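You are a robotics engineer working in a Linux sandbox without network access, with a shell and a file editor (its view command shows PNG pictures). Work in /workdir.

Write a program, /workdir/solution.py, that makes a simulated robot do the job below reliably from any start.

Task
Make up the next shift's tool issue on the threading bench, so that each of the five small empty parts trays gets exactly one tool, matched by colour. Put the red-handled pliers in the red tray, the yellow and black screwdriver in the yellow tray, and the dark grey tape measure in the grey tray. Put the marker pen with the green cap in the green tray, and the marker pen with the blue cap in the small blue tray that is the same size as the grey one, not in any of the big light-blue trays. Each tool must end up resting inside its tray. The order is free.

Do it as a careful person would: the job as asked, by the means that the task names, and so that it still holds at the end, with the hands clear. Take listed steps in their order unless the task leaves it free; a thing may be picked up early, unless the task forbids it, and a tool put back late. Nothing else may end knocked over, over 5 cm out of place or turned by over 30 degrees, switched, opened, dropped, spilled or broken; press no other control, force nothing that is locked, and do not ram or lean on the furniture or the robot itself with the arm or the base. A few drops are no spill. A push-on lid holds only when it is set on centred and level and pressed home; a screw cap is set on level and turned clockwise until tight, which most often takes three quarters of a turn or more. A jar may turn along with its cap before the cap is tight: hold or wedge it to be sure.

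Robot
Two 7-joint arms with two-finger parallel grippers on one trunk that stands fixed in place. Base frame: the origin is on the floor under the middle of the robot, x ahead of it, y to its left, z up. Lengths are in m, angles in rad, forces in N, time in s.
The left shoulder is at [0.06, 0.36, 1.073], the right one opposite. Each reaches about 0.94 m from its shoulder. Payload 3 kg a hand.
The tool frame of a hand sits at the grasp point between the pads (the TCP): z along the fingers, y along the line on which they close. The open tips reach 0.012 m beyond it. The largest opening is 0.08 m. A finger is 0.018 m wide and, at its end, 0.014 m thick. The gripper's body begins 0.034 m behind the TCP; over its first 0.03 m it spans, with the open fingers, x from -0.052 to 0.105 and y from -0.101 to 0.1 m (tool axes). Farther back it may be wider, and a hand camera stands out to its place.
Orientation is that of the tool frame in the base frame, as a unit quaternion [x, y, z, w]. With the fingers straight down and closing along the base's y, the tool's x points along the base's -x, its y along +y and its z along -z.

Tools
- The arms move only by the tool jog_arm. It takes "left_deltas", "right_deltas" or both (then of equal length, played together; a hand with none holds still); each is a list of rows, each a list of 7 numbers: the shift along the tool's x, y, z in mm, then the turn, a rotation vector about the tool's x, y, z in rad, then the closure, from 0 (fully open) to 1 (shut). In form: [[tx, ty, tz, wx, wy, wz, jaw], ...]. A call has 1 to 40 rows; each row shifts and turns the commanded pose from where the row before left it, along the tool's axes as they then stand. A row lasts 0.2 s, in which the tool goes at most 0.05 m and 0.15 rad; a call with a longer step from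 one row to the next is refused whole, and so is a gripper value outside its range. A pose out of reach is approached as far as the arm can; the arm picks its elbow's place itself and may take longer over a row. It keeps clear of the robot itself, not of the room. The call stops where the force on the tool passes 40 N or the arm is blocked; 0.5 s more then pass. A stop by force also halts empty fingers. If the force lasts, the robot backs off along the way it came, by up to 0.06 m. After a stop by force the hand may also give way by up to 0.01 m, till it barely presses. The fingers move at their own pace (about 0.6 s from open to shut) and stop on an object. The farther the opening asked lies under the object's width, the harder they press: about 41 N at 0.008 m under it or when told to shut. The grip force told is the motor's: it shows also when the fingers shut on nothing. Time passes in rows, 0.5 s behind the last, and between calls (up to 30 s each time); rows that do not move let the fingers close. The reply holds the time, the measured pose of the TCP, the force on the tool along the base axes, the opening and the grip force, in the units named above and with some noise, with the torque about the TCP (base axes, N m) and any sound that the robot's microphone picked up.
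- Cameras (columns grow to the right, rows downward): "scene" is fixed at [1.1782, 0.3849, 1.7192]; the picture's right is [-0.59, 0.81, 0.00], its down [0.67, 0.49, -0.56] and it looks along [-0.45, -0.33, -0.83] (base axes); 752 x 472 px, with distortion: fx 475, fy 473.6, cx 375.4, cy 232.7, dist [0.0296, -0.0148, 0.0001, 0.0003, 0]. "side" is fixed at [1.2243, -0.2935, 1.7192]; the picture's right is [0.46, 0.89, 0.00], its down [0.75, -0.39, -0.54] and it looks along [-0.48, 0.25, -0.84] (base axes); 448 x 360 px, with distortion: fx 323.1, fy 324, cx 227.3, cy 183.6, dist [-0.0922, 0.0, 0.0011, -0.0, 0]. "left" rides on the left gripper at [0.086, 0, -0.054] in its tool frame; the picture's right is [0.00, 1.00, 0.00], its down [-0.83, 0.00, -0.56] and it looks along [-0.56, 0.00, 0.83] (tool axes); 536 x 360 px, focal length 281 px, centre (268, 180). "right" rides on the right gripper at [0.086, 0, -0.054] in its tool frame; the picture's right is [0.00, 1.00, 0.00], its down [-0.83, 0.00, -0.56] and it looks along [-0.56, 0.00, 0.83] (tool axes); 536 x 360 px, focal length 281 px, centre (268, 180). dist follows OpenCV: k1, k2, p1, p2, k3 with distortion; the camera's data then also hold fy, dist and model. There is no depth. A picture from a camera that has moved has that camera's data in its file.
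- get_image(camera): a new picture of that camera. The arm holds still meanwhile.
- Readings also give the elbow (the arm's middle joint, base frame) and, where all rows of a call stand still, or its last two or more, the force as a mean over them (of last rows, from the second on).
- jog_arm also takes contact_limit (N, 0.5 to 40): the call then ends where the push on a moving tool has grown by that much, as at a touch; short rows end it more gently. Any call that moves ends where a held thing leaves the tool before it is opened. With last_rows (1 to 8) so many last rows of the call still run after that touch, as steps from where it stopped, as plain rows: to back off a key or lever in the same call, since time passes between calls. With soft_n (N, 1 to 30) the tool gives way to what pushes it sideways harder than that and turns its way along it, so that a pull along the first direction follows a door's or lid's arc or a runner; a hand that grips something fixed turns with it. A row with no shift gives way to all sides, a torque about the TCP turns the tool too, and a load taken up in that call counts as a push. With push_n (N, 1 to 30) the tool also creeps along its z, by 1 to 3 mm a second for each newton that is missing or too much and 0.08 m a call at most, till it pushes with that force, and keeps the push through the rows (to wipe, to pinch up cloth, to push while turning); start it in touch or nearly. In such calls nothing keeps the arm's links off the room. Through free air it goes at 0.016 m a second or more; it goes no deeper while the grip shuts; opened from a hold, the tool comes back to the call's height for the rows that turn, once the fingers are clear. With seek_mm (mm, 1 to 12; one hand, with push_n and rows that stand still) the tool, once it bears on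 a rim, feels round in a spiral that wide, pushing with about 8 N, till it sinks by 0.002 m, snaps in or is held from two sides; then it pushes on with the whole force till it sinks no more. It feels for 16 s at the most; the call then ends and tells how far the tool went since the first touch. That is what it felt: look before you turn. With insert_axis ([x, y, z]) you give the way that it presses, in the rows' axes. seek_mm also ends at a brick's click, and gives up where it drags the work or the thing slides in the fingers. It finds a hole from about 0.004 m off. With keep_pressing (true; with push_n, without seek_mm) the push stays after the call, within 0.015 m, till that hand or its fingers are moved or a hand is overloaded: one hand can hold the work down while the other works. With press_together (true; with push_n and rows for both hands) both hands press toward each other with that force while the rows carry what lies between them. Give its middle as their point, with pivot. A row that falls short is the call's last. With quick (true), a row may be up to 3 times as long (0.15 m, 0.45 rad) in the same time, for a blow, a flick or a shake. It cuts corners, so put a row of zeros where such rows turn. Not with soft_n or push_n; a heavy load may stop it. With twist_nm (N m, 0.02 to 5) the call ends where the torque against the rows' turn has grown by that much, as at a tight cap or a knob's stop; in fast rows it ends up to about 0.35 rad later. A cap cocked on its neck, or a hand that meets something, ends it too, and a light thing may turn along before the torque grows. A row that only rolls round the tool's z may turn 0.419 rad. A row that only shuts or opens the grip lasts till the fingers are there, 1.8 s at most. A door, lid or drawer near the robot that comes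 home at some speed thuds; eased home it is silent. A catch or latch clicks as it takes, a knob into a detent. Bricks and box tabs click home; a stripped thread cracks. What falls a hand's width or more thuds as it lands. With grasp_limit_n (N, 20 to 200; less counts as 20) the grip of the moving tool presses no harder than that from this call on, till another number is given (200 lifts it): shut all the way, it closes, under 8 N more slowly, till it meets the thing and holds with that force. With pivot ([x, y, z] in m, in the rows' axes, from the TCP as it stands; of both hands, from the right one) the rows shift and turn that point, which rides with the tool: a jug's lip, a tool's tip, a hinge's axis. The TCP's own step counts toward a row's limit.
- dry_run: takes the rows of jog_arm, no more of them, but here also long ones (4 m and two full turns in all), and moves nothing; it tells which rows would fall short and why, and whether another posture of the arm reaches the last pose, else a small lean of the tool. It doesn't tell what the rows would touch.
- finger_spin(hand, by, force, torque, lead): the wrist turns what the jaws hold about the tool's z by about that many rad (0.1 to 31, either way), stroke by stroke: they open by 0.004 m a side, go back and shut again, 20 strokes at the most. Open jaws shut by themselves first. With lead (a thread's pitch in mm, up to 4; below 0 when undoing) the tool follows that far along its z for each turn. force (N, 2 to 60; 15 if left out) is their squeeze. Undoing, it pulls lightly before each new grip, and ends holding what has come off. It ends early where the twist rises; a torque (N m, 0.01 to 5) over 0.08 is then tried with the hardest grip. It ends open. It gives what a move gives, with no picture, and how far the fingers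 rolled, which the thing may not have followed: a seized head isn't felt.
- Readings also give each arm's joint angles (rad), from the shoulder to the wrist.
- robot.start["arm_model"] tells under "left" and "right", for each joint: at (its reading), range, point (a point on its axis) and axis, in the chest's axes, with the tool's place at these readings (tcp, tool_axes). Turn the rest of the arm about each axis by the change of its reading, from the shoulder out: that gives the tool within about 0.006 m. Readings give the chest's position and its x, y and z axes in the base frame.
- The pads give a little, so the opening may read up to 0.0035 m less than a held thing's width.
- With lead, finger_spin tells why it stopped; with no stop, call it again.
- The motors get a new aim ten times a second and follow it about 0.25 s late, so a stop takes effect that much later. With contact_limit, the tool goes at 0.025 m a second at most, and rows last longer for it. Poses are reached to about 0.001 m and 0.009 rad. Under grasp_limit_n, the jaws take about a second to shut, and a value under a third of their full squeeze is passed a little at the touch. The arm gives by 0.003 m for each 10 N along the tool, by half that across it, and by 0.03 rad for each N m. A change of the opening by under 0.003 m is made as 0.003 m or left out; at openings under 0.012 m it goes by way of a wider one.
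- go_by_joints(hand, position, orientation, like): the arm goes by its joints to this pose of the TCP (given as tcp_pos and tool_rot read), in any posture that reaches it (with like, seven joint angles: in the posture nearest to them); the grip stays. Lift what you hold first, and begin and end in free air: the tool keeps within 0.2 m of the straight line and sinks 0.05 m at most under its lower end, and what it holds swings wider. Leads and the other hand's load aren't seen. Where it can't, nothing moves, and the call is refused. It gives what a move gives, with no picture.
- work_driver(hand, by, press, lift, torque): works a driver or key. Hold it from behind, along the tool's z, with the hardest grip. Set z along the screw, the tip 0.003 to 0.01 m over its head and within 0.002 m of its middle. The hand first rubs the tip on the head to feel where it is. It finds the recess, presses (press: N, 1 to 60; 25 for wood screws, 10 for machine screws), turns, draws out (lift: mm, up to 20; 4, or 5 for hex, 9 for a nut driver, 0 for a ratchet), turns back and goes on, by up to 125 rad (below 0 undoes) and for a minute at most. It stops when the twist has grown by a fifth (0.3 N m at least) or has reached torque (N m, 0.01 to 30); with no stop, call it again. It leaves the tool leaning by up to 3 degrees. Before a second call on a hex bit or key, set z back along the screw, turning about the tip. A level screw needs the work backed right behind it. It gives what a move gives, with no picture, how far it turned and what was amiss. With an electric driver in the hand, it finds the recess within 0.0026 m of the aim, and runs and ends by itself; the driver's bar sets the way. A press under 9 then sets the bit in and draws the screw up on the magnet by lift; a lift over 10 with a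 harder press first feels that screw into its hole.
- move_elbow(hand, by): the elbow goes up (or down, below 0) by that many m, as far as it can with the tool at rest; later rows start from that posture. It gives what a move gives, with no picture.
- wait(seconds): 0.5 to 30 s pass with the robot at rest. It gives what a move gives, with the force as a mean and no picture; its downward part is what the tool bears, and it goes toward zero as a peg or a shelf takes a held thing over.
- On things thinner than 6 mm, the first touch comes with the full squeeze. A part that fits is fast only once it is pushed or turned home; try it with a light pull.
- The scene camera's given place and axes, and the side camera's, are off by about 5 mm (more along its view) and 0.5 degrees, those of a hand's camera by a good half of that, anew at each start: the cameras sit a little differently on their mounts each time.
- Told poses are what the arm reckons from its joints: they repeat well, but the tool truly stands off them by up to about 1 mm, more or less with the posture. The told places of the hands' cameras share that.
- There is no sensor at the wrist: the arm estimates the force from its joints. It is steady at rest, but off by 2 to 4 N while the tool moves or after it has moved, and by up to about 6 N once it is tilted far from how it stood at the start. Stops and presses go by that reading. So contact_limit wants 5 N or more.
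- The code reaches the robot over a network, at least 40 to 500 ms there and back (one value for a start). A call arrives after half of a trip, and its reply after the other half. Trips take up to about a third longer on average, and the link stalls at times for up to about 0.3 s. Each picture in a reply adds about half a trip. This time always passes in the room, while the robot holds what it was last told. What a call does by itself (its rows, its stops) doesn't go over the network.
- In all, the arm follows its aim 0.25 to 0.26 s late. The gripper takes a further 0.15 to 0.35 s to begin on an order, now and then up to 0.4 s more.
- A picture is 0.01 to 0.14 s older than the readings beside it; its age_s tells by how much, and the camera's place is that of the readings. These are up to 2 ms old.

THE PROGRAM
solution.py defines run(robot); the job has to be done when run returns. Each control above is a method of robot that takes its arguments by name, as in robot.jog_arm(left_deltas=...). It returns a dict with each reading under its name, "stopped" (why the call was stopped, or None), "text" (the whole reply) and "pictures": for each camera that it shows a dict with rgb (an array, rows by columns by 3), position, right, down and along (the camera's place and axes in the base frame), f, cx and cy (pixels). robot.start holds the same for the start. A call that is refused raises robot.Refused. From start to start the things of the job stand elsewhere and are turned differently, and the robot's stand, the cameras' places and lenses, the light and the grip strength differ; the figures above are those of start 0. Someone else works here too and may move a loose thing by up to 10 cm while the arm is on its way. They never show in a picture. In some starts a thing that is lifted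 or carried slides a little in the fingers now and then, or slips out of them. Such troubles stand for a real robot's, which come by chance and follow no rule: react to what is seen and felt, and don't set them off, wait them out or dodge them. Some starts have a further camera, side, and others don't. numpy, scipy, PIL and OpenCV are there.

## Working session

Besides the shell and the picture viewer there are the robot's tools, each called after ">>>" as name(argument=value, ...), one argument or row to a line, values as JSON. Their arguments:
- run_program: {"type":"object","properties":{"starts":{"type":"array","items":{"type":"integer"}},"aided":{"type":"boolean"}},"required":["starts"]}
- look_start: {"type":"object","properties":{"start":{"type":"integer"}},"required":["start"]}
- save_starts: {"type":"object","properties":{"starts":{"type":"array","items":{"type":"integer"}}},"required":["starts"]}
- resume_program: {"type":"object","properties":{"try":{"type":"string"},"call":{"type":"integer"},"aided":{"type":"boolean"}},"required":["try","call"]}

Start 0 reads:
clock: 0.0
left_tcp_pos: [0.5081, 0.169, 1.1128]
left_tool_rot: [0.0, 1.0, 0.0, 0.0]
left_wrist_force: [0.0, 0.0, 0.0]
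left_moment: [0.0, 0.0, 0.0]
left_finger_gap: 0.08
left_grasp_force: 0.0
left_joint angles: [0.288, -0.213, 0.108, 2.197, 0.024, 1.155, 0.384]
left_elbow: [0.0699, 0.3481, 1.3991]
right_tcp_pos: [0.5006, -0.1925, 1.0209]
right_tool_rot: [0.0, 1.0, 0.0, 0.0]
right_wrist_force: [0.0, 0.0, 0.0]
right_moment: [0.0, 0.0, 0.0]
right_finger_gap: 0.08
right_grasp_force: 0.0
right_joint angles: [0.262, -0.166, 0.099, 2.396, 0.021, 0.911, 0.347]
right_elbow: [0.085, -0.3449, 1.3979]
chest position: [0.0001, 0.0, 1.0729]
chest axes: [[1.0, 0.0, 0.0], [0.0, 1.0, 0.0], [0.0, 0.0, 1.0]]
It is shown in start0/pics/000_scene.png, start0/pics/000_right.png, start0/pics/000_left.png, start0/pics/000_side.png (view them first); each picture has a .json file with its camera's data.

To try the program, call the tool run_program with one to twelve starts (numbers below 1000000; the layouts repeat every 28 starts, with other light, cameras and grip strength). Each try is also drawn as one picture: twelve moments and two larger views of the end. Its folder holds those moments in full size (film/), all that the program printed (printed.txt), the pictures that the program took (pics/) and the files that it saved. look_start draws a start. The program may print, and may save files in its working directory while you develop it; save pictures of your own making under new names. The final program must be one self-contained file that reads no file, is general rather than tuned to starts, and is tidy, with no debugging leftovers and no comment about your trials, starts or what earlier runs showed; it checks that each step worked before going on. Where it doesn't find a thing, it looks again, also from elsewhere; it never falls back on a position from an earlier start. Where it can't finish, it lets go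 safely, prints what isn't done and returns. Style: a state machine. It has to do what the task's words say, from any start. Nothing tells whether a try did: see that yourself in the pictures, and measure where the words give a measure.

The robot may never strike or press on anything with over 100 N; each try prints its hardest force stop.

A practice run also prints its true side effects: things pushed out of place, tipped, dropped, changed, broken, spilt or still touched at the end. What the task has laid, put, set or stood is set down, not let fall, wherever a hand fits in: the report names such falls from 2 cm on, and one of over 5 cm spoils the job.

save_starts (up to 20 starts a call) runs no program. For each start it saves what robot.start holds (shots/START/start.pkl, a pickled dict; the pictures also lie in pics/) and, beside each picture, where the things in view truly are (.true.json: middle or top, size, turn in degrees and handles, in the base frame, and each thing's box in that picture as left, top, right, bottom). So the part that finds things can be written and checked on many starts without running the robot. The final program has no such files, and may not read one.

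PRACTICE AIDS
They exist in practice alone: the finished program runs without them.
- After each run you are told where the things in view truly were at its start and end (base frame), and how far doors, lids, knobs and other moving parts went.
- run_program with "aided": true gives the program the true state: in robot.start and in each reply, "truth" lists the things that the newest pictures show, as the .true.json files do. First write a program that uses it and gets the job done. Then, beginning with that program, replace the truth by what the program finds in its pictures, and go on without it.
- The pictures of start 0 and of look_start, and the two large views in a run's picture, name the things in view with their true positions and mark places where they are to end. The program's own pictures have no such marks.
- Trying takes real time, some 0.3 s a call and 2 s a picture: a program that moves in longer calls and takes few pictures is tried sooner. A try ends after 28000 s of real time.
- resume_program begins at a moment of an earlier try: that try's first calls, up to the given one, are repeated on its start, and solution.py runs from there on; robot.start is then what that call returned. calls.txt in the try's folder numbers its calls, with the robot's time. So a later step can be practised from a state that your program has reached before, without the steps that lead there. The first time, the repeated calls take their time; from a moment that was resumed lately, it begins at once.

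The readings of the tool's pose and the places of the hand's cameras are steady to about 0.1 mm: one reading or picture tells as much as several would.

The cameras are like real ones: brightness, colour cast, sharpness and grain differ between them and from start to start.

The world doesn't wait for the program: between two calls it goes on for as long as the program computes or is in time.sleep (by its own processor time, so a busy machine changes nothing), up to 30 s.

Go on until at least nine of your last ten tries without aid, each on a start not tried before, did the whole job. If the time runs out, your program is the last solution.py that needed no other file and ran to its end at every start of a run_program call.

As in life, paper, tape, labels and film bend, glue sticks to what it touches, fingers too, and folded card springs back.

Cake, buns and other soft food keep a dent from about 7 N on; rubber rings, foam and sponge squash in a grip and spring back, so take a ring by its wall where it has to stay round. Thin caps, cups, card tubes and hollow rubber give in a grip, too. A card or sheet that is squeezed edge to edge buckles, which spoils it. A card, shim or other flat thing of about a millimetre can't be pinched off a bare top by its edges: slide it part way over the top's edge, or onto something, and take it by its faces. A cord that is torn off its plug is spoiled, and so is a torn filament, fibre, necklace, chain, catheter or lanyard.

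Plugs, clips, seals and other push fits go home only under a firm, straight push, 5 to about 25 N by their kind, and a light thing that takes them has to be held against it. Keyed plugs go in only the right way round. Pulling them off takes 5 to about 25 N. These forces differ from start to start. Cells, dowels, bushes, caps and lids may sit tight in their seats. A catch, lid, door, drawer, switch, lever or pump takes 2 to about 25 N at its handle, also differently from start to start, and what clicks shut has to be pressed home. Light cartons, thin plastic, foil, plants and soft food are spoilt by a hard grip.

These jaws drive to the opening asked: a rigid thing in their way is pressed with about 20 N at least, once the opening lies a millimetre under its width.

```bash
cd /workdir; ls -laR . | head -50; cat start0/pics/*.json; nproc; python3 -V; pip list 2>/dev/null
```

```text
.:
total 16
drwxr-xr-x  4 agent agent 4096 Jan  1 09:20 .
drwxr-xr-x 22 root  root  4096 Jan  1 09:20 ..
drwxr-xr-x  2 agent agent 4096 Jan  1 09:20 pics
drwxr-xr-x  3 agent agent 4096 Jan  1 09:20 start0

./pics:
total 8
drwxr-xr-x 2 agent agent 4096 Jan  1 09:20 .
drwxr-xr-x 4 agent agent 4096 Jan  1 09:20 ..

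./start0:
total 12
drwxr-xr-x 3 agent agent 4096 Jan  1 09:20 .
drwxr-xr-x 4 agent agent 4096 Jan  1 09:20 ..
drwxr-xr-x 2 agent agent 4096 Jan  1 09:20 pics

./start0/pics:
total 1464
drwxr-xr-x 2 agent agent   4096 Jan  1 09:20 .
drwxr-xr-x 3 agent agent   4096 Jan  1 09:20 ..
-rw-r--r-- 1 agent agent    196 Jan  1  1970 000_left.json
-rw-r--r-- 1 agent agent 309568 Jan  1  1970 000_left.png
-rw-r--r-- 1 agent agent    196 Jan  1  1970 000_right.json
-rw-r--r-- 1 agent agent 316764 Jan  1  1970 000_right.png
-rw-r--r-- 1 agent agent    275 Jan  1  1970 000_scene.json
-rw-r--r-- 1 agent agent 569515 Jan  1  1970 000_scene.png
-rw-r--r-- 1 agent agent    269 Jan  1  1970 000_side.json
-rw-r--r-- 1 agent agent 269994 Jan  1  1970 000_side.png
{"position": [0.4226, 0.1694, 1.1663], "right": [0.0016, 1.0, 0.0005], "down": [0.8274, -0.0016, 0.5616], "along": [0.5616, -0.0005, -0.8274], "f": 280.9, "cx": 268.0, "cy": 180.0, "age_s": 0.038}{"position": [0.4141, -0.1929, 1.0753], "right": [0.0013, 1.0, 0.0009], "down": [0.8274, -0.0016, 0.5618], "along": [0.5618, 0.0001, -0.8274], "f": 280.9, "cx": 268.0, "cy": 180.0, "age_s": 0.038}{"position": [1.1782, 0.3849, 1.7192], "right": [-0.5884, 0.8086, 0.0], "down": [0.6687, 0.4866, -0.5623], "along": [-0.4547, -0.3308, -0.827], "f": 475.0, "cx": 375.4, "cy": 232.7, "fy": 473.6, "dist": [0.0296, -0.0148, 0.0001, 0.0003, 0], "model": "radial", "age_s": 0.037}{"position": [1.2243, -0.2935, 1.7192], "right": [0.463, 0.8864, 0.0], "down": [0.7456, -0.3895, -0.5407], "along": [-0.4792, 0.2503, -0.8412], "f": 323.1, "cx": 227.3, "cy": 183.6, "fy": 324.0, "dist": [-0.0922, 0.0, 0.0011, -0.0, 0], "model": "radial", "age_s": 0.03}2
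Python 3.13.15
```

View /workdir/start0/pics/000_scene.png

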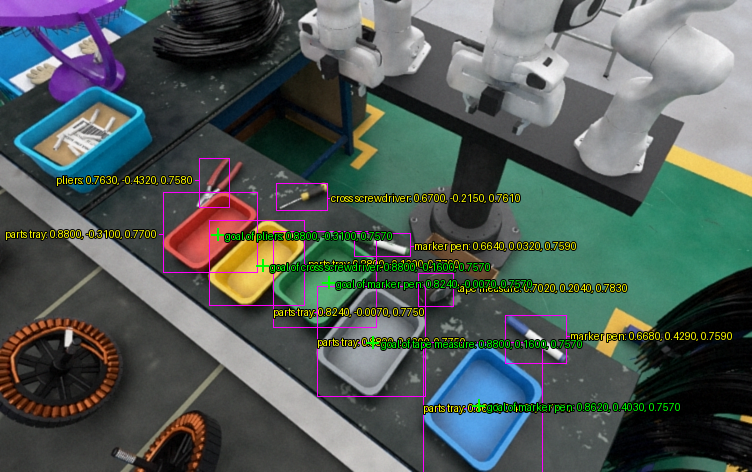

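View /workdir/start0/pics/000_right.png

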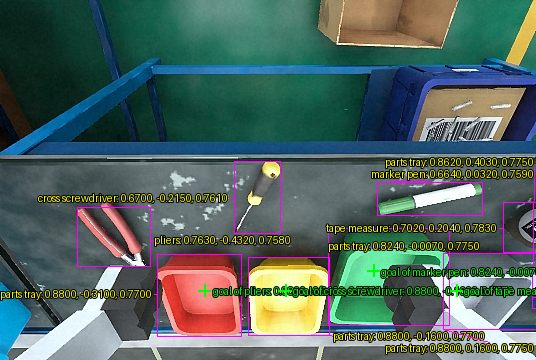

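View /workdir/start0/pics/000_left.png

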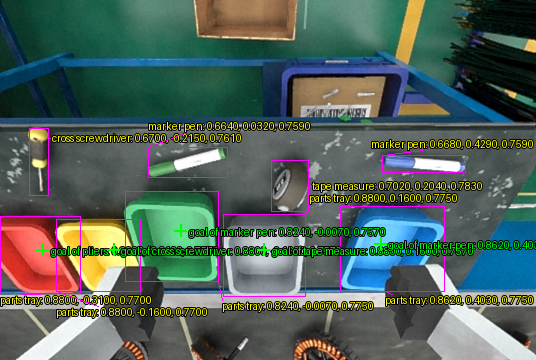

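View /workdir/start0/pics/000_side.png

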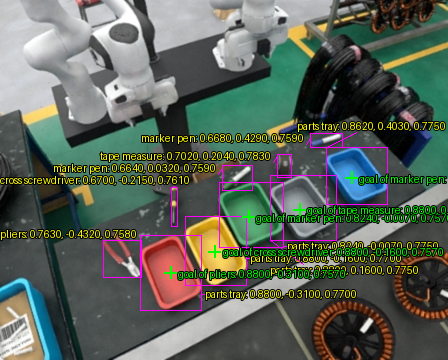

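>>> save_starts(
  starts=[0,1,2,3,4,5,6,7,8,9,10,11,12,13,14,15,16,17,18,19],
)

```text
shots/0: start.pkl, pics/000_scene.true.json, pics/000_right.true.json, pics/000_left.true.json, pics/000_side.true.json
shots/1: start.pkl, pics/000_scene.true.json, pics/000_right.true.json, pics/000_left.true.json, pics/000_side.true.json
shots/2: start.pkl, pics/000_scene.true.json, pics/000_right.true.json, pics/000_left.true.json, pics/000_side.true.json
shots/3: start.pkl, pics/000_scene.true.json, pics/000_right.true.json, pics/000_left.true.json, pics/000_side.true.json
shots/4: start.pkl, pics/000_scene.true.json, pics/000_right.true.json, pics/000_left.true.json, pics/000_side.true.json
shots/5: start.pkl, pics/000_scene.true.json, pics/000_right.true.json, pics/000_left.true.json, pics/000_side.true.json
shots/6: start.pkl, pics/000_scene.true.json, pics/000_right.true.json, pics/000_left.true.json, pics/000_side.true.json
shots/7: start.pkl, pics/000_scene.true.json, pics/000_right.true.json, pics/000_left.true.json, pics/000_side.true.json
shots/8: start.pkl, pics/000_scene.true.json, pics/000_right.true.json, pics/000_left.true.json, pics/000_side.true.json
shots/9: start.pkl, pics/000_scene.true.json, pics/000_right.true.json, pics/000_left.true.json, pics/000_side.true.json
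shots/10: start.pkl, pics/000_scene.true.json, pics/000_right.true.json, pics/000_left.true.json, pics/000_side.true.json
shots/11: start.pkl, pics/000_scene.true.json, pics/000_right.true.json, pics/000_left.true.json, pics/000_side.true.json
shots/12: start.pkl, pics/000_scene.true.json, pics/000_right.true.json, pics/000_left.true.json, pics/000_side.true.json
shots/13: start.pkl, pics/000_scene.true.json, pics/000_right.true.json, pics/000_left.true.json, pics/000_side.true.json
shots/14: start.pkl, pics/000_scene.true.json, pics/000_right.true.json, pics/000_left.true.json, pics/000_side.true.json
shots/15: start.pkl, pics/000_scene.true.json, pics/000_right.true.json, pics/000_left.true.json, pics/000_side.true.json
shots/16: start.pkl, pics/000_scene.true.json, pics/000_right.true.json, pics/000_left.true.json, pics/000_side.true.json
shots/17: start.pkl, pics/000_scene.true.json, pics/000_right.true.json, pics/000_left.true.json, pics/000_side.true.json
shots/18: start.pkl, pics/000_scene.true.json, pics/000_right.true.json, pics/000_left.true.json, pics/000_side.true.json
shots/19: start.pkl, pics/000_scene.true.json, pics/000_right.true.json, pics/000_left.true.json, pics/000_side.true.json
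```

```bash
cd /workdir; ls shots; ls -R shots/0; cat shots/0/pics/*scene*.true.json; python3 -c "
import cv2, scipy, numpy; print(cv2.__version__, scipy.__version__, numpy.__version__)"; ls /usr/local/lib/python3*/site-packages; free -g
```

```text
0
1
10
11
12
13
14
15
16
17
18
19
2
3
4
5
6
7
8
9
shots/0:
pics
start.pkl

shots/0/pics:
000_left.json
000_left.png
000_left.true.json
000_right.json
000_right.png
000_right.true.json
000_scene.json
000_scene.png
000_scene.true.json
000_side.json
000_side.png
000_side.true.json
{"time_s": 0.0, "things": [{"name": "pliers", "centre": [0.763, -0.432, 0.758], "size": [0.173, 0.04, 0.016], "yaw": 15.0, "tilt": 1, "foot_top_z": [0.748, 0.767], "handles": [[0.722, -0.436, 0.757]], "box": [199, 158, 229, 207]}, {"name": "parts tray", "centre": [0.88, -0.31, 0.77], "size": [0.19, 0.12, 0.04], "yaw": 0.0, "tilt": 0, "foot_top_z": [0.75, 0.79], "box": [163, 192, 257, 272]}, {"name": "cross screwdriver", "centre": [0.67, -0.215, 0.761], "size": [0.143, 0.024, 0.022], "yaw": -24.0, "tilt": 0, "foot_top_z": [0.75, 0.772], "handles": [[0.634, -0.199, 0.76]], "box": [276, 183, 327, 210]}, {"name": "parts tray", "centre": [0.88, -0.16, 0.77], "size": [0.19, 0.12, 0.04], "yaw": 0.0, "tilt": 0, "foot_top_z": [0.75, 0.79], "box": [209, 220, 304, 305]}, {"name": "marker pen", "centre": [0.664, 0.032, 0.759], "size": [0.135, 0.02, 0.018], "yaw": -74.0, "tilt": 0, "foot_top_z": [0.75, 0.768], "box": [354, 233, 410, 256]}, {"name": "parts tray", "centre": [0.824, -0.007, 0.775], "size": [0.19, 0.14, 0.05], "yaw": 177.0, "tilt": 0, "foot_top_z": [0.75, 0.8], "box": [273, 231, 376, 327]}, {"name": "tape measure", "centre": [0.702, 0.204, 0.783], "size": [0.072, 0.032, 0.067], "yaw": -29.0, "tilt": 1, "foot_top_z": [0.75, 0.817], "box": [418, 273, 453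, 306]}, {"name": "parts tray", "centre": [0.88, 0.16, 0.775], "size": [0.19, 0.14, 0.05], "yaw": 0.0, "tilt": 0, "foot_top_z": [0.75, 0.8], "box": [317, 286, 425, 396]}, {"name": "marker pen", "centre": [0.668, 0.429, 0.759], "size": [0.135, 0.02, 0.018], "yaw": -96.0, "tilt": 0, "foot_top_z": [0.75, 0.768], "box": [505, 315, 566, 363]}, {"name": "parts tray", "centre": [0.862, 0.403, 0.775], "size": [0.19, 0.14, 0.05], "yaw": 174.0, "tilt": 0, "foot_top_z": [0.75, 0.8], "box": [423, 342, 542, 472]}]}4.12.0 1.16.1 2.3.5
               total        used        free      shared  buff/cache   available
Mem:               3           0           3           0           0           3
```

```bash
cd /workdir; cat > /tmp/a.py <<'E'
import pickle,json,glob,numpy as np
np.set_printoptions(precision=4,suppress=True,linewidth=160)
s=pickle.load(open('shots/0/start.pkl','rb'))
for k,v in s.items():
    if k=='pictures':
        for c,p in v.items(): print(c,{a:(b.shape if a=='rgb' else b) for a,b in p.items()})
    else: print(k,repr(v))
for i in range(20):
    s=pickle.load(open(f'shots/{i}/start.pkl','rb'))
    print('==',i,list(s['pictures']),s['left_tcp_pos'],s['right_tcp_pos'],s['chest position'],s['pictures']['scene']['position'],s['pictures']['scene']['rgb'].shape,s['pictures']['left']['rgb'].shape,s['pictures']['left']['f'])
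    seen={}
    for f in glob.glob(f'shots/{i}/pics/*.true.json'):
        for t in json.load(open(f))['things']:
            seen[(t['name'],tuple(t['centre']))]=t
    for k in sorted(seen):
        t=seen[k]; print('   ',t['name'],t['centre'],t['size'],t['yaw'],t['tilt'],t.get('handles',''))
E
python3 /tmp/a.py
```

```text
stopped None
text 'clock: 0.0\nleft_tcp_pos: [0.5081, 0.169, 1.1128]\nleft_tool_rot: [0.0, 1.0, 0.0, 0.0]\nleft_wrist_force: [0.0, 0.0, 0.0]\nleft_moment: [0.0, 0.0, 0.0]\nleft_finger_gap: 0.08\nleft_grasp_force: 0.0\nleft_joint angles: [0.288, -0.213, 0.108, 2.197, 0.024, 1.155, 0.384]\nleft_elbow: [0.0699, 0.3481, 1.3991]\nright_tcp_pos: [0.5006, -0.1925, 1.0209]\nright_tool_rot: [0.0, 1.0, 0.0, 0.0]\nright_wrist_force: [0.0, 0.0, 0.0]\nright_moment: [0.0, 0.0, 0.0]\nright_finger_gap: 0.08\nright_grasp_force: 0.0\nright_joint angles: [0.262, -0.166, 0.099, 2.396, 0.021, 0.911, 0.347]\nright_elbow: [0.085, -0.3449, 1.3979]\nchest position: [0.0001, 0.0, 1.0729]\nchest axes: [[1.0, 0.0, 0.0], [0.0, 1.0, 0.0], [0.0, 0.0, 1.0]]'
clock 0.0
left_tcp_pos [0.5081, 0.169, 1.1128]
left_tool_rot [0.0, 1.0, 0.0, 0.0]
left_wrist_force [0.0, 0.0, 0.0]
left_moment [0.0, 0.0, 0.0]
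left_finger_gap 0.08
left_grasp_force 0.0
left_joint angles [0.288, -0.213, 0.108, 2.197, 0.024, 1.155, 0.384]
left_elbow [0.0699, 0.3481, 1.3991]
right_tcp_pos [0.5006, -0.1925, 1.0209]
right_tool_rot [0.0, 1.0, 0.0, 0.0]
right_wrist_force [0.0, 0.0, 0.0]
right_moment [0.0, 0.0, 0.0]
right_finger_gap 0.08
right_grasp_force 0.0
right_joint angles [0.262, -0.166, 0.099, 2.396, 0.021, 0.911, 0.347]
right_elbow [0.085, -0.3449, 1.3979]
chest position [0.0001, 0.0, 1.0729]
chest axes [[1.0, 0.0, 0.0], [0.0, 1.0, 0.0], [0.0, 0.0, 1.0]]
scene {'position': array([1.1782, 0.3849, 1.7192]), 'right': array([-0.5884,  0.8086,  0.    ]), 'down': array([ 0.6687,  0.4866, -0.5623]), 'along': array([-0.4547, -0.3308, -0.827 ]), 'f': 475.0, 'cx': 375.4, 'cy': 232.7, 'fy': 473.6, 'dist': array([ 0.0296, -0.0148,  0.0001,  0.0003,  0.    ]), 'model': 'radial', 'age_s': 0.037, 'rgb': (472, 752, 3)}
right {'position': array([ 0.4141, -0.1929,  1.0753]), 'right': array([0.0013, 1.    , 0.0009]), 'down': array([ 0.8274, -0.0016,  0.5618]), 'along': array([ 0.5618,  0.0001, -0.8274]), 'f': 280.9, 'cx': 268.0, 'cy': 180.0, 'age_s': 0.038, 'rgb': (360, 536, 3)}
left {'position': array([0.4226, 0.1694, 1.1663]), 'right': array([0.0016, 1.    , 0.0005]), 'down': array([ 0.8274, -0.0016,  0.5616]), 'along': array([ 0.5616, -0.0005, -0.8274]), 'f': 280.9, 'cx': 268.0, 'cy': 180.0, 'age_s': 0.038, 'rgb': (360, 536, 3)}
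side {'position': array([ 1.2243, -0.2935,  1.7192]), 'right': array([0.463 , 0.8864, 0.    ]), 'down': array([ 0.7456, -0.3895, -0.5407]), 'along': array([-0.4792,  0.2503, -0.8412]), 'f': 323.1, 'cx': 227.3, 'cy': 183.6, 'fy': 324.0, 'dist': array([-0.0922,  0.    ,  0.0011, -0.    ,  0.    ]), 'model': 'radial', 'age_s': 0.03, 'rgb': (360, 448, 3)}
arm_model {'left': {'at': [0.2878, -0.21258, 0.10821, 2.19719, 0.02443, 1.15576, 0.38345], 'range': [[-2.86234, 2.86234], [-1.72788, 1.72788], [-2.86234, 2.86234], [0.10472, 3.03687], [-2.86234, 2.86234], [-0.57596, 3.12414], [-3.64774, 2.07694]], 'point': [[0.06, 0.36, 0.0], [0.06, 0.36, 0.0], [-0.0039, 0.3789, 0.3089], [0.0704, 0.3476, 0.3262], [0.4263, 0.2018, 0.2469], [0.4263, 0.2018, 0.2469], [0.508, 0.1689, 0.1399]], 'axis': [[0.0, 0.0, -1.0], [0.2838, 0.9589, 0.0], [0.2024, -0.0599, -0.9775], [0.3834, 0.9233, 0.0228], [-0.8486, 0.3425, 0.4031], [0.3745, 0.9272, 0.0005], [-0.0002, -0.0005, 1.0]], 'slides': [False, False, False, False, False, False, False], 'tcp': [0.508, 0.1689, 0.0399], 'tool_axes': [[-1.0, 0.0003, -0.0002], [0.0003, 1.0, 0.0005], [0.0002, 0.0005, -1.0]]}, 'right': {'at': [0.26215, -0.1665, 0.09948, 2.39669, 0.02164, 0.91019, 0.34697], 'range': [[-2.86234, 2.86234], [-1.72788, 1.72788], [-2.86234, 2.86234], [0.10472, 3.03687], [-2.86234, 2.86234], [-0.57596, 3.12414], [-3.64774, 2.07694]], 'point': [[0.06, -0.36, 0.0], [0.06, -0.36, 0.0], [0.0094, -0.3736, 0.3116], [0.0855, -0.3447, 0.3252], [0.4176, -0.2225, 0.1549], [0.4176, -0.2225, 0.1549], [0.5004, -0.1925, 0.048]], 'axis': [[0.0, 0.0, 1.0], [-0.2592, 0.9658, 0.0], [-0.1601, -0.043, 0.9862], [-0.3525, 0.9357, -0.0165], [0.7427, 0.2691, -0.6132], [-0.3402, 0.9404, 0.0006], [0.0003, 0.0007, -1.0]], 'slides': [False, False, False, False, False, False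, False], 'tcp': [0.5005, -0.1924, -0.052], 'tool_axes': [[-1.0, -0.0001, -0.0003], [-0.0001, 1.0, 0.0007], [0.0003, 0.0007, -1.0]]}}
== 0 ['scene', 'right', 'left', 'side'] [0.5081, 0.169, 1.1128] [0.5006, -0.1925, 1.0209] [0.0001, 0.0, 1.0729] [1.1782 0.3849 1.7192] (472, 752, 3) (360, 536, 3) 280.9
    cross screwdriver [0.67, -0.215, 0.761] [0.143, 0.024, 0.022] -24.0 0 [[0.634, -0.199, 0.76]]
    marker pen [0.664, 0.032, 0.759] [0.135, 0.02, 0.018] -74.0 0 
    marker pen [0.668, 0.429, 0.759] [0.135, 0.02, 0.018] -96.0 0 
    parts tray [0.824, -0.007, 0.775] [0.19, 0.14, 0.05] 177.0 0 
    parts tray [0.862, 0.403, 0.775] [0.19, 0.14, 0.05] 174.0 0 
    parts tray [0.88, -0.31, 0.77] [0.19, 0.12, 0.04] 0.0 0 
    parts tray [0.88, -0.16, 0.77] [0.19, 0.12, 0.04] 0.0 0 
    parts tray [0.88, 0.16, 0.775] [0.19, 0.14, 0.05] 0.0 0 
    pliers [0.763, -0.432, 0.758] [0.173, 0.04, 0.016] 15.0 1 [[0.722, -0.436, 0.757]]
    tape measure [0.702, 0.204, 0.783] [0.072, 0.032, 0.067] -29.0 1 
== 1 ['scene', 'right', 'left', 'side'] [0.5394, 0.1838, 1.0187] [0.6576, -0.2094, 1.097] [-0.0001, 0.0, 1.0731] [ 1.2725 -0.611   1.5158] (472, 752, 3) (360, 536, 3) 280.9
    cross screwdriver [0.72, -0.124, 0.761] [0.143, 0.024, 0.022] 92.0 0 [[0.721, -0.164, 0.76]]
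    marker pen [0.672, 0.031, 0.759] [0.135, 0.02, 0.018] -173.0 0 
    marker pen [0.838, 0.496, 0.759] [0.135, 0.02, 0.018] 12.0 0 
    parts tray [0.854, -0.38, 0.77] [0.19, 0.12, 0.04] -74.0 0 
    parts tray [0.88, -0.16, 0.77] [0.19, 0.12, 0.04] 0.0 0 
    parts tray [0.88, 0.0, 0.775] [0.19, 0.14, 0.05] 0.0 0 
    parts tray [0.88, 0.16, 0.775] [0.19, 0.14, 0.05] 0.0 0 
    parts tray [0.892, 0.351, 0.775] [0.19, 0.14, 0.05] -19.0 0 
    pliers [0.673, -0.437, 0.758] [0.173, 0.04, 0.016] -142.0 1 [[0.71, -0.418, 0.757]]
    tape measure [0.659, 0.163, 0.783] [0.072, 0.032, 0.067] -58.0 1 
== 2 ['scene', 'right', 'left', 'side'] [0.6174, 0.2545, 1.0462] [0.6501, -0.1976, 1.0572] [0.0001, -0.0001, 1.073] [1.0609 0.9236 1.4608] (472, 752, 3) (360, 536, 3) 280.9
    cross screwdriver [0.69, -0.201, 0.761] [0.143, 0.024, 0.022] 74.0 0 [[0.679, -0.239, 0.76]]
    marker pen [0.641, 0.589, 0.759] [0.135, 0.02, 0.018] 72.0 0 
    marker pen [0.693, 0.073, 0.759] [0.135, 0.02, 0.018] -61.0 0 
    parts tray [0.862, -0.286, 0.77] [0.19, 0.12, 0.04] 12.0 0 
    parts tray [0.88, -0.11, 0.77] [0.19, 0.12, 0.04] 0.0 0 
    parts tray [0.88, 0.05, 0.775] [0.19, 0.14, 0.05] 0.0 0 
    parts tray [0.88, 0.21, 0.775] [0.19, 0.14, 0.05] 0.0 0 
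    parts tray [0.889, 0.412, 0.775] [0.19, 0.14, 0.05] 54.0 0 
    pliers [0.652, -0.374, 0.758] [0.173, 0.04, 0.016] 118.0 1 [[0.665, -0.413, 0.757]]
    tape measure [0.647, 0.254, 0.783] [0.072, 0.032, 0.067] 45.0 1 
== 3 ['scene', 'right', 'left', 'side'] [0.5842, 0.282, 1.0995] [0.6154, -0.206, 1.0416] [0.0, 0.0002, 1.0731] [ 1.2513 -0.623   1.5133] (472, 752, 3) (360, 536, 3) 280.9
    cross screwdriver [0.756, 0.039, 0.761] [0.143, 0.024, 0.022] -90.0 0 [[0.756, 0.079, 0.76]]
    marker pen [0.71, 0.115, 0.759] [0.135, 0.02, 0.018] 81.0 0 
    marker pen [0.718, 0.278, 0.759] [0.135, 0.02, 0.018] -104.0 0 
    parts tray [0.88, -0.31, 0.77] [0.19, 0.12, 0.04] 0.0 0 
    parts tray [0.88, -0.16, 0.77] [0.19, 0.12, 0.04] 0.0 0 
    parts tray [0.88, 0.0, 0.775] [0.19, 0.14, 0.05] 0.0 0 
    parts tray [0.88, 0.16, 0.775] [0.19, 0.14, 0.05] 0.0 0 
    parts tray [0.932, 0.359, 0.775] [0.19, 0.14, 0.05] 77.0 0 
    pliers [0.806, -0.445, 0.758] [0.173, 0.04, 0.016] -153.0 1 [[0.845, -0.433, 0.757]]
    tape measure [0.633, 0.222, 0.783] [0.072, 0.032, 0.067] 118.0 1 
== 4 ['scene', 'right', 'left', 'side'] [0.5756, 0.3113, 1.09] [0.5097, -0.2594, 1.1131] [0.0, 0.0003, 1.0729] [1.3477 0.2569 1.6795] (472, 752, 3) (360, 536, 3) 280.9
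    cross screwdriver [0.647, -0.152, 0.761] [0.143, 0.024, 0.022] -114.0 0 [[0.663, -0.116, 0.76]]
    marker pen [0.709, 0.021, 0.759] [0.135, 0.02, 0.018] 109.0 0 
    marker pen [0.836, 0.507, 0.759] [0.135, 0.02, 0.018] 64.0 0 
    parts tray [0.825, -0.35, 0.77] [0.19, 0.12, 0.04] -108.0 0 
    parts tray [0.88, -0.16, 0.77] [0.19, 0.12, 0.04] 0.0 0 
    parts tray [0.88, 0.0, 0.775] [0.19, 0.14, 0.05] 0.0 0 
    parts tray [0.88, 0.16, 0.775] [0.19, 0.14, 0.05] 0.0 0 
    parts tray [0.88, 0.32, 0.775] [0.19, 0.14, 0.05] 0.0 0 
    pliers [0.632, -0.402, 0.758] [0.173, 0.04, 0.016] 97.0 1 [[0.63, -0.443, 0.757]]
    tape measure [0.661, 0.203, 0.783] [0.072, 0.032, 0.067] 126.0 1 
== 5 ['scene', 'right', 'left', 'side'] [0.542, 0.2181, 1.0687] [0.5615, -0.1603, 1.0961] [-0.0, -0.0001, 1.073] [1.0049 0.5198 1.7625] (472, 752, 3) (360, 536, 3) 280.9
    cross screwdriver [0.676, -0.116, 0.761] [0.143, 0.024, 0.022] -144.0 0 [[0.708, -0.093, 0.76]]
    marker pen [0.648, 0.086, 0.759] [0.135, 0.02, 0.018] 61.0 0 
    marker pen [0.857, 0.489, 0.759] [0.135, 0.02, 0.018] 175.0 0 
    parts tray [0.85, -0.375, 0.77] [0.19, 0.12, 0.04] -140.0 0 
    parts tray [0.88, -0.11, 0.77] [0.19, 0.12, 0.04] 0.0 0 
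    parts tray [0.88, 0.05, 0.775] [0.19, 0.14, 0.05] 0.0 0 
    parts tray [0.88, 0.21, 0.775] [0.19, 0.14, 0.05] 0.0 0 
    parts tray [0.88, 0.37, 0.775] [0.19, 0.14, 0.05] 0.0 0 
    pliers [0.652, -0.506, 0.758] [0.173, 0.04, 0.016] -69.0 1 [[0.645, -0.465, 0.757]]
    tape measure [0.752, 0.398, 0.783] [0.072, 0.032, 0.067] -95.0 1 
== 6 ['scene', 'right', 'left', 'side'] [0.5201, 0.2215, 1.0801] [0.532, -0.2096, 1.061] [-0.0001, -0.0001, 1.0731] [1.4082 0.6122 1.4534] (472, 752, 3) (360, 536, 3) 280.9
    cross screwdriver [0.762, -0.355, 0.761] [0.143, 0.024, 0.022] 75.0 0 [[0.751, -0.393, 0.76]]
    marker pen [0.636, -0.038, 0.759] [0.135, 0.02, 0.018] -85.0 0 
    marker pen [0.66, 0.469, 0.759] [0.135, 0.02, 0.018] -41.0 0 
    parts tray [0.804, -0.054, 0.775] [0.19, 0.14, 0.05] -179.0 0 
    parts tray [0.854, 0.347, 0.775] [0.19, 0.14, 0.05] 108.0 0 
    parts tray [0.891, 0.115, 0.775] [0.19, 0.14, 0.05] -179.0 0 
    parts tray [0.898, -0.463, 0.77] [0.19, 0.12, 0.04] -75.0 0 
    parts tray [0.922, -0.246, 0.77] [0.19, 0.12, 0.04] -169.0 0 
    pliers [0.658, -0.361, 0.758] [0.173, 0.04, 0.016] -105.0 1 [[0.676, -0.324, 0.757]]
    tape measure [0.631, 0.117, 0.783] [0.072, 0.032, 0.067] -109.0 1 
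== 7 ['scene', 'right', 'left', 'side'] [0.4726, 0.2443, 1.0254] [0.5615, -0.2626, 1.0865] [0.0, 0.0001, 1.073] [ 1.366  -0.032   1.7523] (472, 752, 3) (360, 536, 3) 280.9
    cross screwdriver [0.694, -0.089, 0.761] [0.143, 0.024, 0.022] -40.0 0 [[0.664, -0.064, 0.76]]
    marker pen [0.689, 0.203, 0.759] [0.135, 0.02, 0.018] -17.0 0 
    marker pen [0.705, 0.31, 0.759] [0.135, 0.02, 0.018] 140.0 0 
    parts tray [0.88, -0.11, 0.77] [0.19, 0.12, 0.04] 0.0 0 
    parts tray [0.88, 0.05, 0.775] [0.19, 0.14, 0.05] 0.0 0 
    parts tray [0.88, 0.21, 0.775] [0.19, 0.14, 0.05] 0.0 0 
    parts tray [0.902, 0.431, 0.775] [0.19, 0.14, 0.05] 99.0 0 
    parts tray [0.906, -0.378, 0.77] [0.19, 0.12, 0.04] 170.0 0 
    pliers [0.681, -0.273, 0.758] [0.173, 0.04, 0.016] -170.0 1 [[0.722, -0.273, 0.757]]
    tape measure [0.638, 0.094, 0.783] [0.072, 0.032, 0.067] 141.0 1 
== 8 ['scene', 'right', 'left', 'side'] [0.5919, 0.3227, 1.1011] [0.6325, -0.2087, 1.0232] [-0.0, -0.0, 1.0731] [1.5074 0.1653 1.5837] (472, 752, 3) (360, 536, 3) 280.9
    cross screwdriver [0.691, -0.127, 0.761] [0.143, 0.024, 0.022] 75.0 0 [[0.681, -0.165, 0.76]]
    marker pen [0.664, 0.128, 0.759] [0.135, 0.02, 0.018] -43.0 0 
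    marker pen [0.735, 0.377, 0.759] [0.135, 0.02, 0.018] -99.0 0 
    parts tray [0.88, 0.0, 0.775] [0.19, 0.14, 0.05] 0.0 0 
    parts tray [0.88, 0.16, 0.775] [0.19, 0.14, 0.05] 0.0 0 
    parts tray [0.881, -0.413, 0.77] [0.19, 0.12, 0.04] -158.0 0 
    parts tray [0.881, 0.377, 0.775] [0.19, 0.14, 0.05] 109.0 0 
    parts tray [0.886, -0.203, 0.77] [0.19, 0.12, 0.04] -38.0 0 
    pliers [0.674, -0.367, 0.758] [0.173, 0.04, 0.016] -48.0 1 [[0.652, -0.332, 0.757]]
    tape measure [0.668, 0.245, 0.783] [0.072, 0.032, 0.067] -83.0 1 
== 9 ['scene', 'right', 'left', 'side'] [0.654, 0.2217, 1.0328] [0.4937, -0.1558, 1.0877] [-0.0002, 0.0001, 1.0729] [1.2998 0.3542 1.6846] (472, 752, 3) (360, 536, 3) 280.9
    cross screwdriver [0.682, -0.206, 0.761] [0.143, 0.024, 0.022] -18.0 0 [[0.644, -0.194, 0.76]]
    marker pen [0.639, 0.421, 0.759] [0.135, 0.02, 0.018] -71.0 0 
    marker pen [0.717, 0.198, 0.759] [0.135, 0.02, 0.018] -100.0 0 
    parts tray [0.804, 0.397, 0.775] [0.19, 0.14, 0.05] 77.0 0 
    parts tray [0.88, -0.16, 0.77] [0.19, 0.12, 0.04] 0.0 0 
    parts tray [0.88, 0.0, 0.775] [0.19, 0.14, 0.05] 0.0 0 
    parts tray [0.88, 0.16, 0.775] [0.19, 0.14, 0.05] 0.0 0 
    parts tray [0.908, -0.402, 0.77] [0.19, 0.12, 0.04] -116.0 0 
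    pliers [0.711, -0.515, 0.758] [0.173, 0.04, 0.016] 44.0 1 [[0.677, -0.538, 0.757]]
    tape measure [0.662, 0.172, 0.783] [0.072, 0.032, 0.067] -85.0 1 
== 10 ['scene', 'right', 'left', 'side'] [0.5058, 0.1664, 1.086] [0.4719, -0.2526, 1.0676] [-0.0002, -0.0, 1.0733] [0.9424 0.5558 1.7065] (472, 752, 3) (360, 536, 3) 280.9
    cross screwdriver [0.627, -0.279, 0.761] [0.143, 0.024, 0.022] -88.0 0 [[0.626, -0.239, 0.76]]
    marker pen [0.684, 0.014, 0.759] [0.135, 0.02, 0.018] 59.0 0 
    marker pen [0.775, 0.469, 0.759] [0.135, 0.02, 0.018] 177.0 0 
    parts tray [0.838, -0.395, 0.77] [0.19, 0.12, 0.04] -175.0 0 
    parts tray [0.868, -0.178, 0.77] [0.19, 0.12, 0.04] 159.0 0 
    parts tray [0.88, 0.0, 0.775] [0.19, 0.14, 0.05] 0.0 0 
    parts tray [0.88, 0.32, 0.775] [0.19, 0.14, 0.05] 0.0 0 
    parts tray [0.915, 0.154, 0.775] [0.19, 0.14, 0.05] 179.0 0 
    pliers [0.656, -0.475, 0.758] [0.173, 0.04, 0.016] 89.0 1 [[0.647, -0.515, 0.757]]
    tape measure [0.656, 0.224, 0.783] [0.072, 0.032, 0.067] -3.0 1 
== 11 ['scene', 'right', 'left', 'side'] [0.631, 0.2285, 1.0122] [0.4888, -0.2206, 1.0725] [0.0002, -0.0002, 1.0729] [ 1.3395 -0.345   1.6383] (472, 752, 3) (360, 536, 3) 280.9
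    cross screwdriver [0.654, -0.185, 0.761] [0.143, 0.024, 0.022] -128.0 0 [[0.678, -0.154, 0.76]]
    marker pen [0.663, 0.004, 0.759] [0.135, 0.02, 0.018] 5.0 0 
    marker pen [0.665, 0.237, 0.759] [0.135, 0.02, 0.018] 119.0 0 
    parts tray [0.833, -0.253, 0.77] [0.19, 0.12, 0.04] -5.0 0 
    parts tray [0.88, -0.05, 0.775] [0.19, 0.14, 0.05] 0.0 0 
    parts tray [0.88, 0.11, 0.775] [0.19, 0.14, 0.05] 0.0 0 
    parts tray [0.91, -0.424, 0.77] [0.19, 0.12, 0.04] 2.0 0 
    parts tray [0.924, 0.28, 0.775] [0.19, 0.14, 0.05] -5.0 0 
    pliers [0.667, -0.43, 0.758] [0.173, 0.04, 0.016] -79.0 1 [[0.666, -0.388, 0.757]]
    tape measure [0.686, 0.078, 0.783] [0.072, 0.032, 0.067] -106.0 1 
== 12 ['scene', 'right', 'left', 'side'] [0.6422, 0.1956, 1.0958] [0.5318, -0.2566, 1.0762] [-0.0, -0.0001, 1.073] [ 1.0222 -0.5335  1.7743] (472, 752, 3) (360, 536, 3) 280.9
    cross screwdriver [0.67, -0.198, 0.761] [0.143, 0.024, 0.022] 103.0 0 [[0.679, -0.237, 0.76]]
    marker pen [0.672, -0.069, 0.759] [0.135, 0.02, 0.018] -18.0 0 
    marker pen [0.739, 0.338, 0.759] [0.135, 0.02, 0.018] -98.0 0 
    parts tray [0.88, -0.16, 0.77] [0.19, 0.12, 0.04] 0.0 0 
    parts tray [0.88, 0.0, 0.775] [0.19, 0.14, 0.05] 0.0 0 
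    parts tray [0.88, 0.16, 0.775] [0.19, 0.14, 0.05] 0.0 0 
    parts tray [0.918, 0.367, 0.775] [0.19, 0.14, 0.05] -116.0 0 
    parts tray [0.923, -0.39, 0.77] [0.19, 0.12, 0.04] 166.0 0 
    pliers [0.702, -0.385, 0.758] [0.173, 0.04, 0.016] -54.0 1 [[0.684, -0.348, 0.757]]
    tape measure [0.712, 0.128, 0.783] [0.072, 0.032, 0.067] -32.0 1 
== 13 ['scene', 'right', 'left', 'side'] [0.519, 0.2326, 1.034] [0.6248, -0.2278, 1.0166] [0.0001, -0.0002, 1.0731] [1.4526 0.3177 1.6291] (472, 752, 3) (360, 536, 3) 280.9
    cross screwdriver [0.681, -0.059, 0.761] [0.143, 0.024, 0.022] 118.0 0 [[0.699, -0.094, 0.76]]
    marker pen [0.674, 0.107, 0.759] [0.135, 0.02, 0.018] 43.0 0 
    marker pen [0.803, 0.588, 0.759] [0.135, 0.02, 0.018] -179.0 0 
    parts tray [0.769, 0.383, 0.775] [0.19, 0.14, 0.05] 176.0 0 
    parts tray [0.836, -0.375, 0.77] [0.19, 0.12, 0.04] -84.0 0 
    parts tray [0.88, 0.05, 0.775] [0.19, 0.14, 0.05] 0.0 0 
    parts tray [0.88, 0.21, 0.775] [0.19, 0.14, 0.05] 0.0 0 
    parts tray [0.91, -0.148, 0.77] [0.19, 0.12, 0.04] 49.0 0 
    pliers [0.692, -0.291, 0.758] [0.173, 0.04, 0.016] -90.0 1 [[0.7, -0.251, 0.757]]
    tape measure [0.669, 0.238, 0.783] [0.072, 0.032, 0.067] -25.0 1 
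== 14 ['scene', 'right', 'left', 'side'] [0.5324, 0.2085, 1.1169] [0.521, -0.2108, 1.0442] [0.0, 0.0, 1.0729] [ 1.4295 -0.1671  1.6319] (472, 752, 3) (360, 536, 3) 280.9
    cross screwdriver [0.626, -0.042, 0.761] [0.143, 0.024, 0.022] 94.0 0 [[0.629, -0.082, 0.76]]
    marker pen [0.705, -0.185, 0.759] [0.135, 0.02, 0.018] 156.0 0 
    marker pen [0.836, 0.499, 0.759] [0.135, 0.02, 0.018] 75.0 0 
    parts tray [0.838, -0.348, 0.77] [0.19, 0.12, 0.04] -111.0 0 
    parts tray [0.88, -0.16, 0.77] [0.19, 0.12, 0.04] 0.0 0 
    parts tray [0.88, 0.0, 0.775] [0.19, 0.14, 0.05] 0.0 0 
    parts tray [0.88, 0.16, 0.775] [0.19, 0.14, 0.05] 0.0 0 
    parts tray [0.88, 0.32, 0.775] [0.19, 0.14, 0.05] 0.0 0 
    pliers [0.67, -0.444, 0.758] [0.173, 0.04, 0.016] -59.0 1 [[0.656, -0.405, 0.757]]
    tape measure [0.66, 0.265, 0.783] [0.072, 0.032, 0.067] 113.0 1 
== 15 ['scene', 'right', 'left', 'side'] [0.4865, 0.1903, 1.0778] [0.5199, -0.208, 1.0896] [-0.0001, 0.0001, 1.0731] [1.2971 0.33   1.7499] (472, 752, 3) (360, 536, 3) 280.9
    cross screwdriver [0.687, -0.189, 0.761] [0.143, 0.024, 0.022] -157.0 0 [[0.723, -0.174, 0.76]]
    marker pen [0.703, -0.055, 0.759] [0.135, 0.02, 0.018] 6.0 0 
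    marker pen [0.722, 0.306, 0.759] [0.135, 0.02, 0.018] -80.0 0 
    parts tray [0.88, -0.16, 0.77] [0.19, 0.12, 0.04] 0.0 0 
    parts tray [0.88, 0.0, 0.775] [0.19, 0.14, 0.05] 0.0 0 
    parts tray [0.88, 0.16, 0.775] [0.19, 0.14, 0.05] 0.0 0 
    parts tray [0.894, 0.411, 0.775] [0.19, 0.14, 0.05] 173.0 0 
    parts tray [0.951, -0.388, 0.77] [0.19, 0.12, 0.04] 105.0 0 
    pliers [0.693, -0.422, 0.758] [0.173, 0.04, 0.016] -62.0 1 [[0.68, -0.382, 0.757]]
    tape measure [0.664, 0.146, 0.783] [0.072, 0.032, 0.067] -157.0 1 
== 16 ['scene', 'right', 'left', 'side'] [0.5029, 0.2309, 1.0202] [0.6321, -0.263, 1.107] [0.0, 0.0002, 1.0732] [0.888  0.4911 1.7248] (472, 752, 3) (360, 536, 3) 280.9
    cross screwdriver [0.641, -0.282, 0.761] [0.143, 0.024, 0.022] -89.0 0 [[0.64, -0.242, 0.76]]
    marker pen [0.642, -0.1, 0.759] [0.135, 0.02, 0.018] 104.0 0 
    marker pen [0.749, 0.336, 0.759] [0.135, 0.02, 0.018] 80.0 0 
    parts tray [0.88, -0.31, 0.77] [0.19, 0.12, 0.04] 0.0 0 
    parts tray [0.88, -0.16, 0.77] [0.19, 0.12, 0.04] 0.0 0 
    parts tray [0.88, 0.0, 0.775] [0.19, 0.14, 0.05] 0.0 0 
    parts tray [0.88, 0.16, 0.775] [0.19, 0.14, 0.05] 0.0 0 
    parts tray [0.88, 0.32, 0.775] [0.19, 0.14, 0.05] 0.0 0 
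    pliers [0.769, -0.497, 0.758] [0.173, 0.04, 0.016] 138.0 1 [[0.794, -0.53, 0.757]]
    tape measure [0.651, 0.156, 0.783] [0.072, 0.032, 0.067] -75.0 1 
== 17 ['scene', 'right', 'left', 'side'] [0.4818, 0.2488, 1.0962] [0.5739, -0.1607, 1.0219] [0.0001, 0.0, 1.073] [1.1649 0.5166 1.7704] (472, 752, 3) (360, 536, 3) 280.9
    cross screwdriver [0.697, -0.153, 0.761] [0.143, 0.024, 0.022] -45.0 0 [[0.669, -0.125, 0.76]]
    marker pen [0.742, 0.049, 0.759] [0.135, 0.02, 0.018] -79.0 0 
    marker pen [0.771, 0.567, 0.759] [0.135, 0.02, 0.018] -109.0 0 
    parts tray [0.88, -0.26, 0.77] [0.19, 0.12, 0.04] 0.0 0 
    parts tray [0.88, 0.05, 0.775] [0.19, 0.14, 0.05] 0.0 0 
    parts tray [0.88, 0.21, 0.775] [0.19, 0.14, 0.05] 0.0 0 
    parts tray [0.919, 0.418, 0.775] [0.19, 0.14, 0.05] -108.0 0 
    parts tray [0.937, -0.104, 0.77] [0.19, 0.12, 0.04] -173.0 0 
    pliers [0.778, -0.409, 0.758] [0.173, 0.04, 0.016] 3.0 1 [[0.737, -0.403, 0.757]]
    tape measure [0.637, 0.068, 0.783] [0.072, 0.032, 0.067] -75.0 1 
== 18 ['scene', 'right', 'left', 'side'] [0.6092, 0.2478, 1.0644] [0.5937, -0.1878, 1.0972] [-0.0, -0.0001, 1.0729] [ 1.3614 -0.4796  1.5966] (472, 752, 3) (360, 536, 3) 280.9
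    cross screwdriver [0.679, -0.123, 0.761] [0.143, 0.024, 0.022] 7.0 0 [[0.64, -0.128, 0.76]]
    marker pen [0.672, 0.366, 0.759] [0.135, 0.02, 0.018] -122.0 0 
    marker pen [0.736, 0.015, 0.759] [0.135, 0.02, 0.018] 90.0 0 
    parts tray [0.839, 0.482, 0.775] [0.19, 0.14, 0.05] -69.0 0 
    parts tray [0.88, -0.11, 0.77] [0.19, 0.12, 0.04] 0.0 0 
    parts tray [0.88, 0.05, 0.775] [0.19, 0.14, 0.05] 0.0 0 
    parts tray [0.88, 0.21, 0.775] [0.19, 0.14, 0.05] 0.0 0 
    parts tray [0.9, -0.299, 0.77] [0.19, 0.12, 0.04] -138.0 0 
    pliers [0.792, -0.498, 0.758] [0.173, 0.04, 0.016] -179.0 1 [[0.832, -0.504, 0.757]]
    tape measure [0.71, 0.247, 0.783] [0.072, 0.032, 0.067] -103.0 1 
== 19 ['scene', 'right', 'left', 'side'] [0.5873, 0.1951, 1.0566] [0.4754, -0.2686, 1.1061] [-0.0001, 0.0001, 1.0729] [1.0424 0.4634 1.7524] (472, 752, 3) (360, 536, 3) 280.9
    cross screwdriver [0.653, -0.223, 0.761] [0.143, 0.024, 0.022] -111.0 0 [[0.667, -0.186, 0.76]]
    marker pen [0.67, 0.005, 0.759] [0.135, 0.02, 0.018] -101.0 0 
    marker pen [0.859, 0.435, 0.759] [0.135, 0.02, 0.018] 31.0 0 
    parts tray [0.88, -0.21, 0.77] [0.19, 0.12, 0.04] 0.0 0 
    parts tray [0.88, -0.05, 0.775] [0.19, 0.14, 0.05] 0.0 0 
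    parts tray [0.88, 0.11, 0.775] [0.19, 0.14, 0.05] 0.0 0 
    parts tray [0.88, 0.27, 0.775] [0.19, 0.14, 0.05] 0.0 0 
    parts tray [0.933, -0.422, 0.77] [0.19, 0.12, 0.04] -4.0 0 
    pliers [0.709, -0.483, 0.758] [0.173, 0.04, 0.016] 100.0 1 [[0.708, -0.524, 0.757]]
    tape measure [0.747, 0.093, 0.783] [0.072, 0.032, 0.067] -101.0 1 
```

```bash
cd /workdir; mkdir -p v; cat > /tmp/b.py <<'E'
import cv2,numpy as np
for k in range(0,20,6):
    ims=[]
    for i in range(k,k+6):
        im=cv2.imread(f'shots/{min(i,19)}/pics/000_scene.png'); im=cv2.resize(im,(752,472)); cv2.putText(im,str(i),(5,25),0,1,(0,255,255),2); ims.append(im)
    cv2.imwrite(f'v/m{k}.png',np.vstack([np.hstack(ims[j:j+2]) for j in (0,2,4)]))
E
python3 /tmp/b.py
```

```text
(no output)
```

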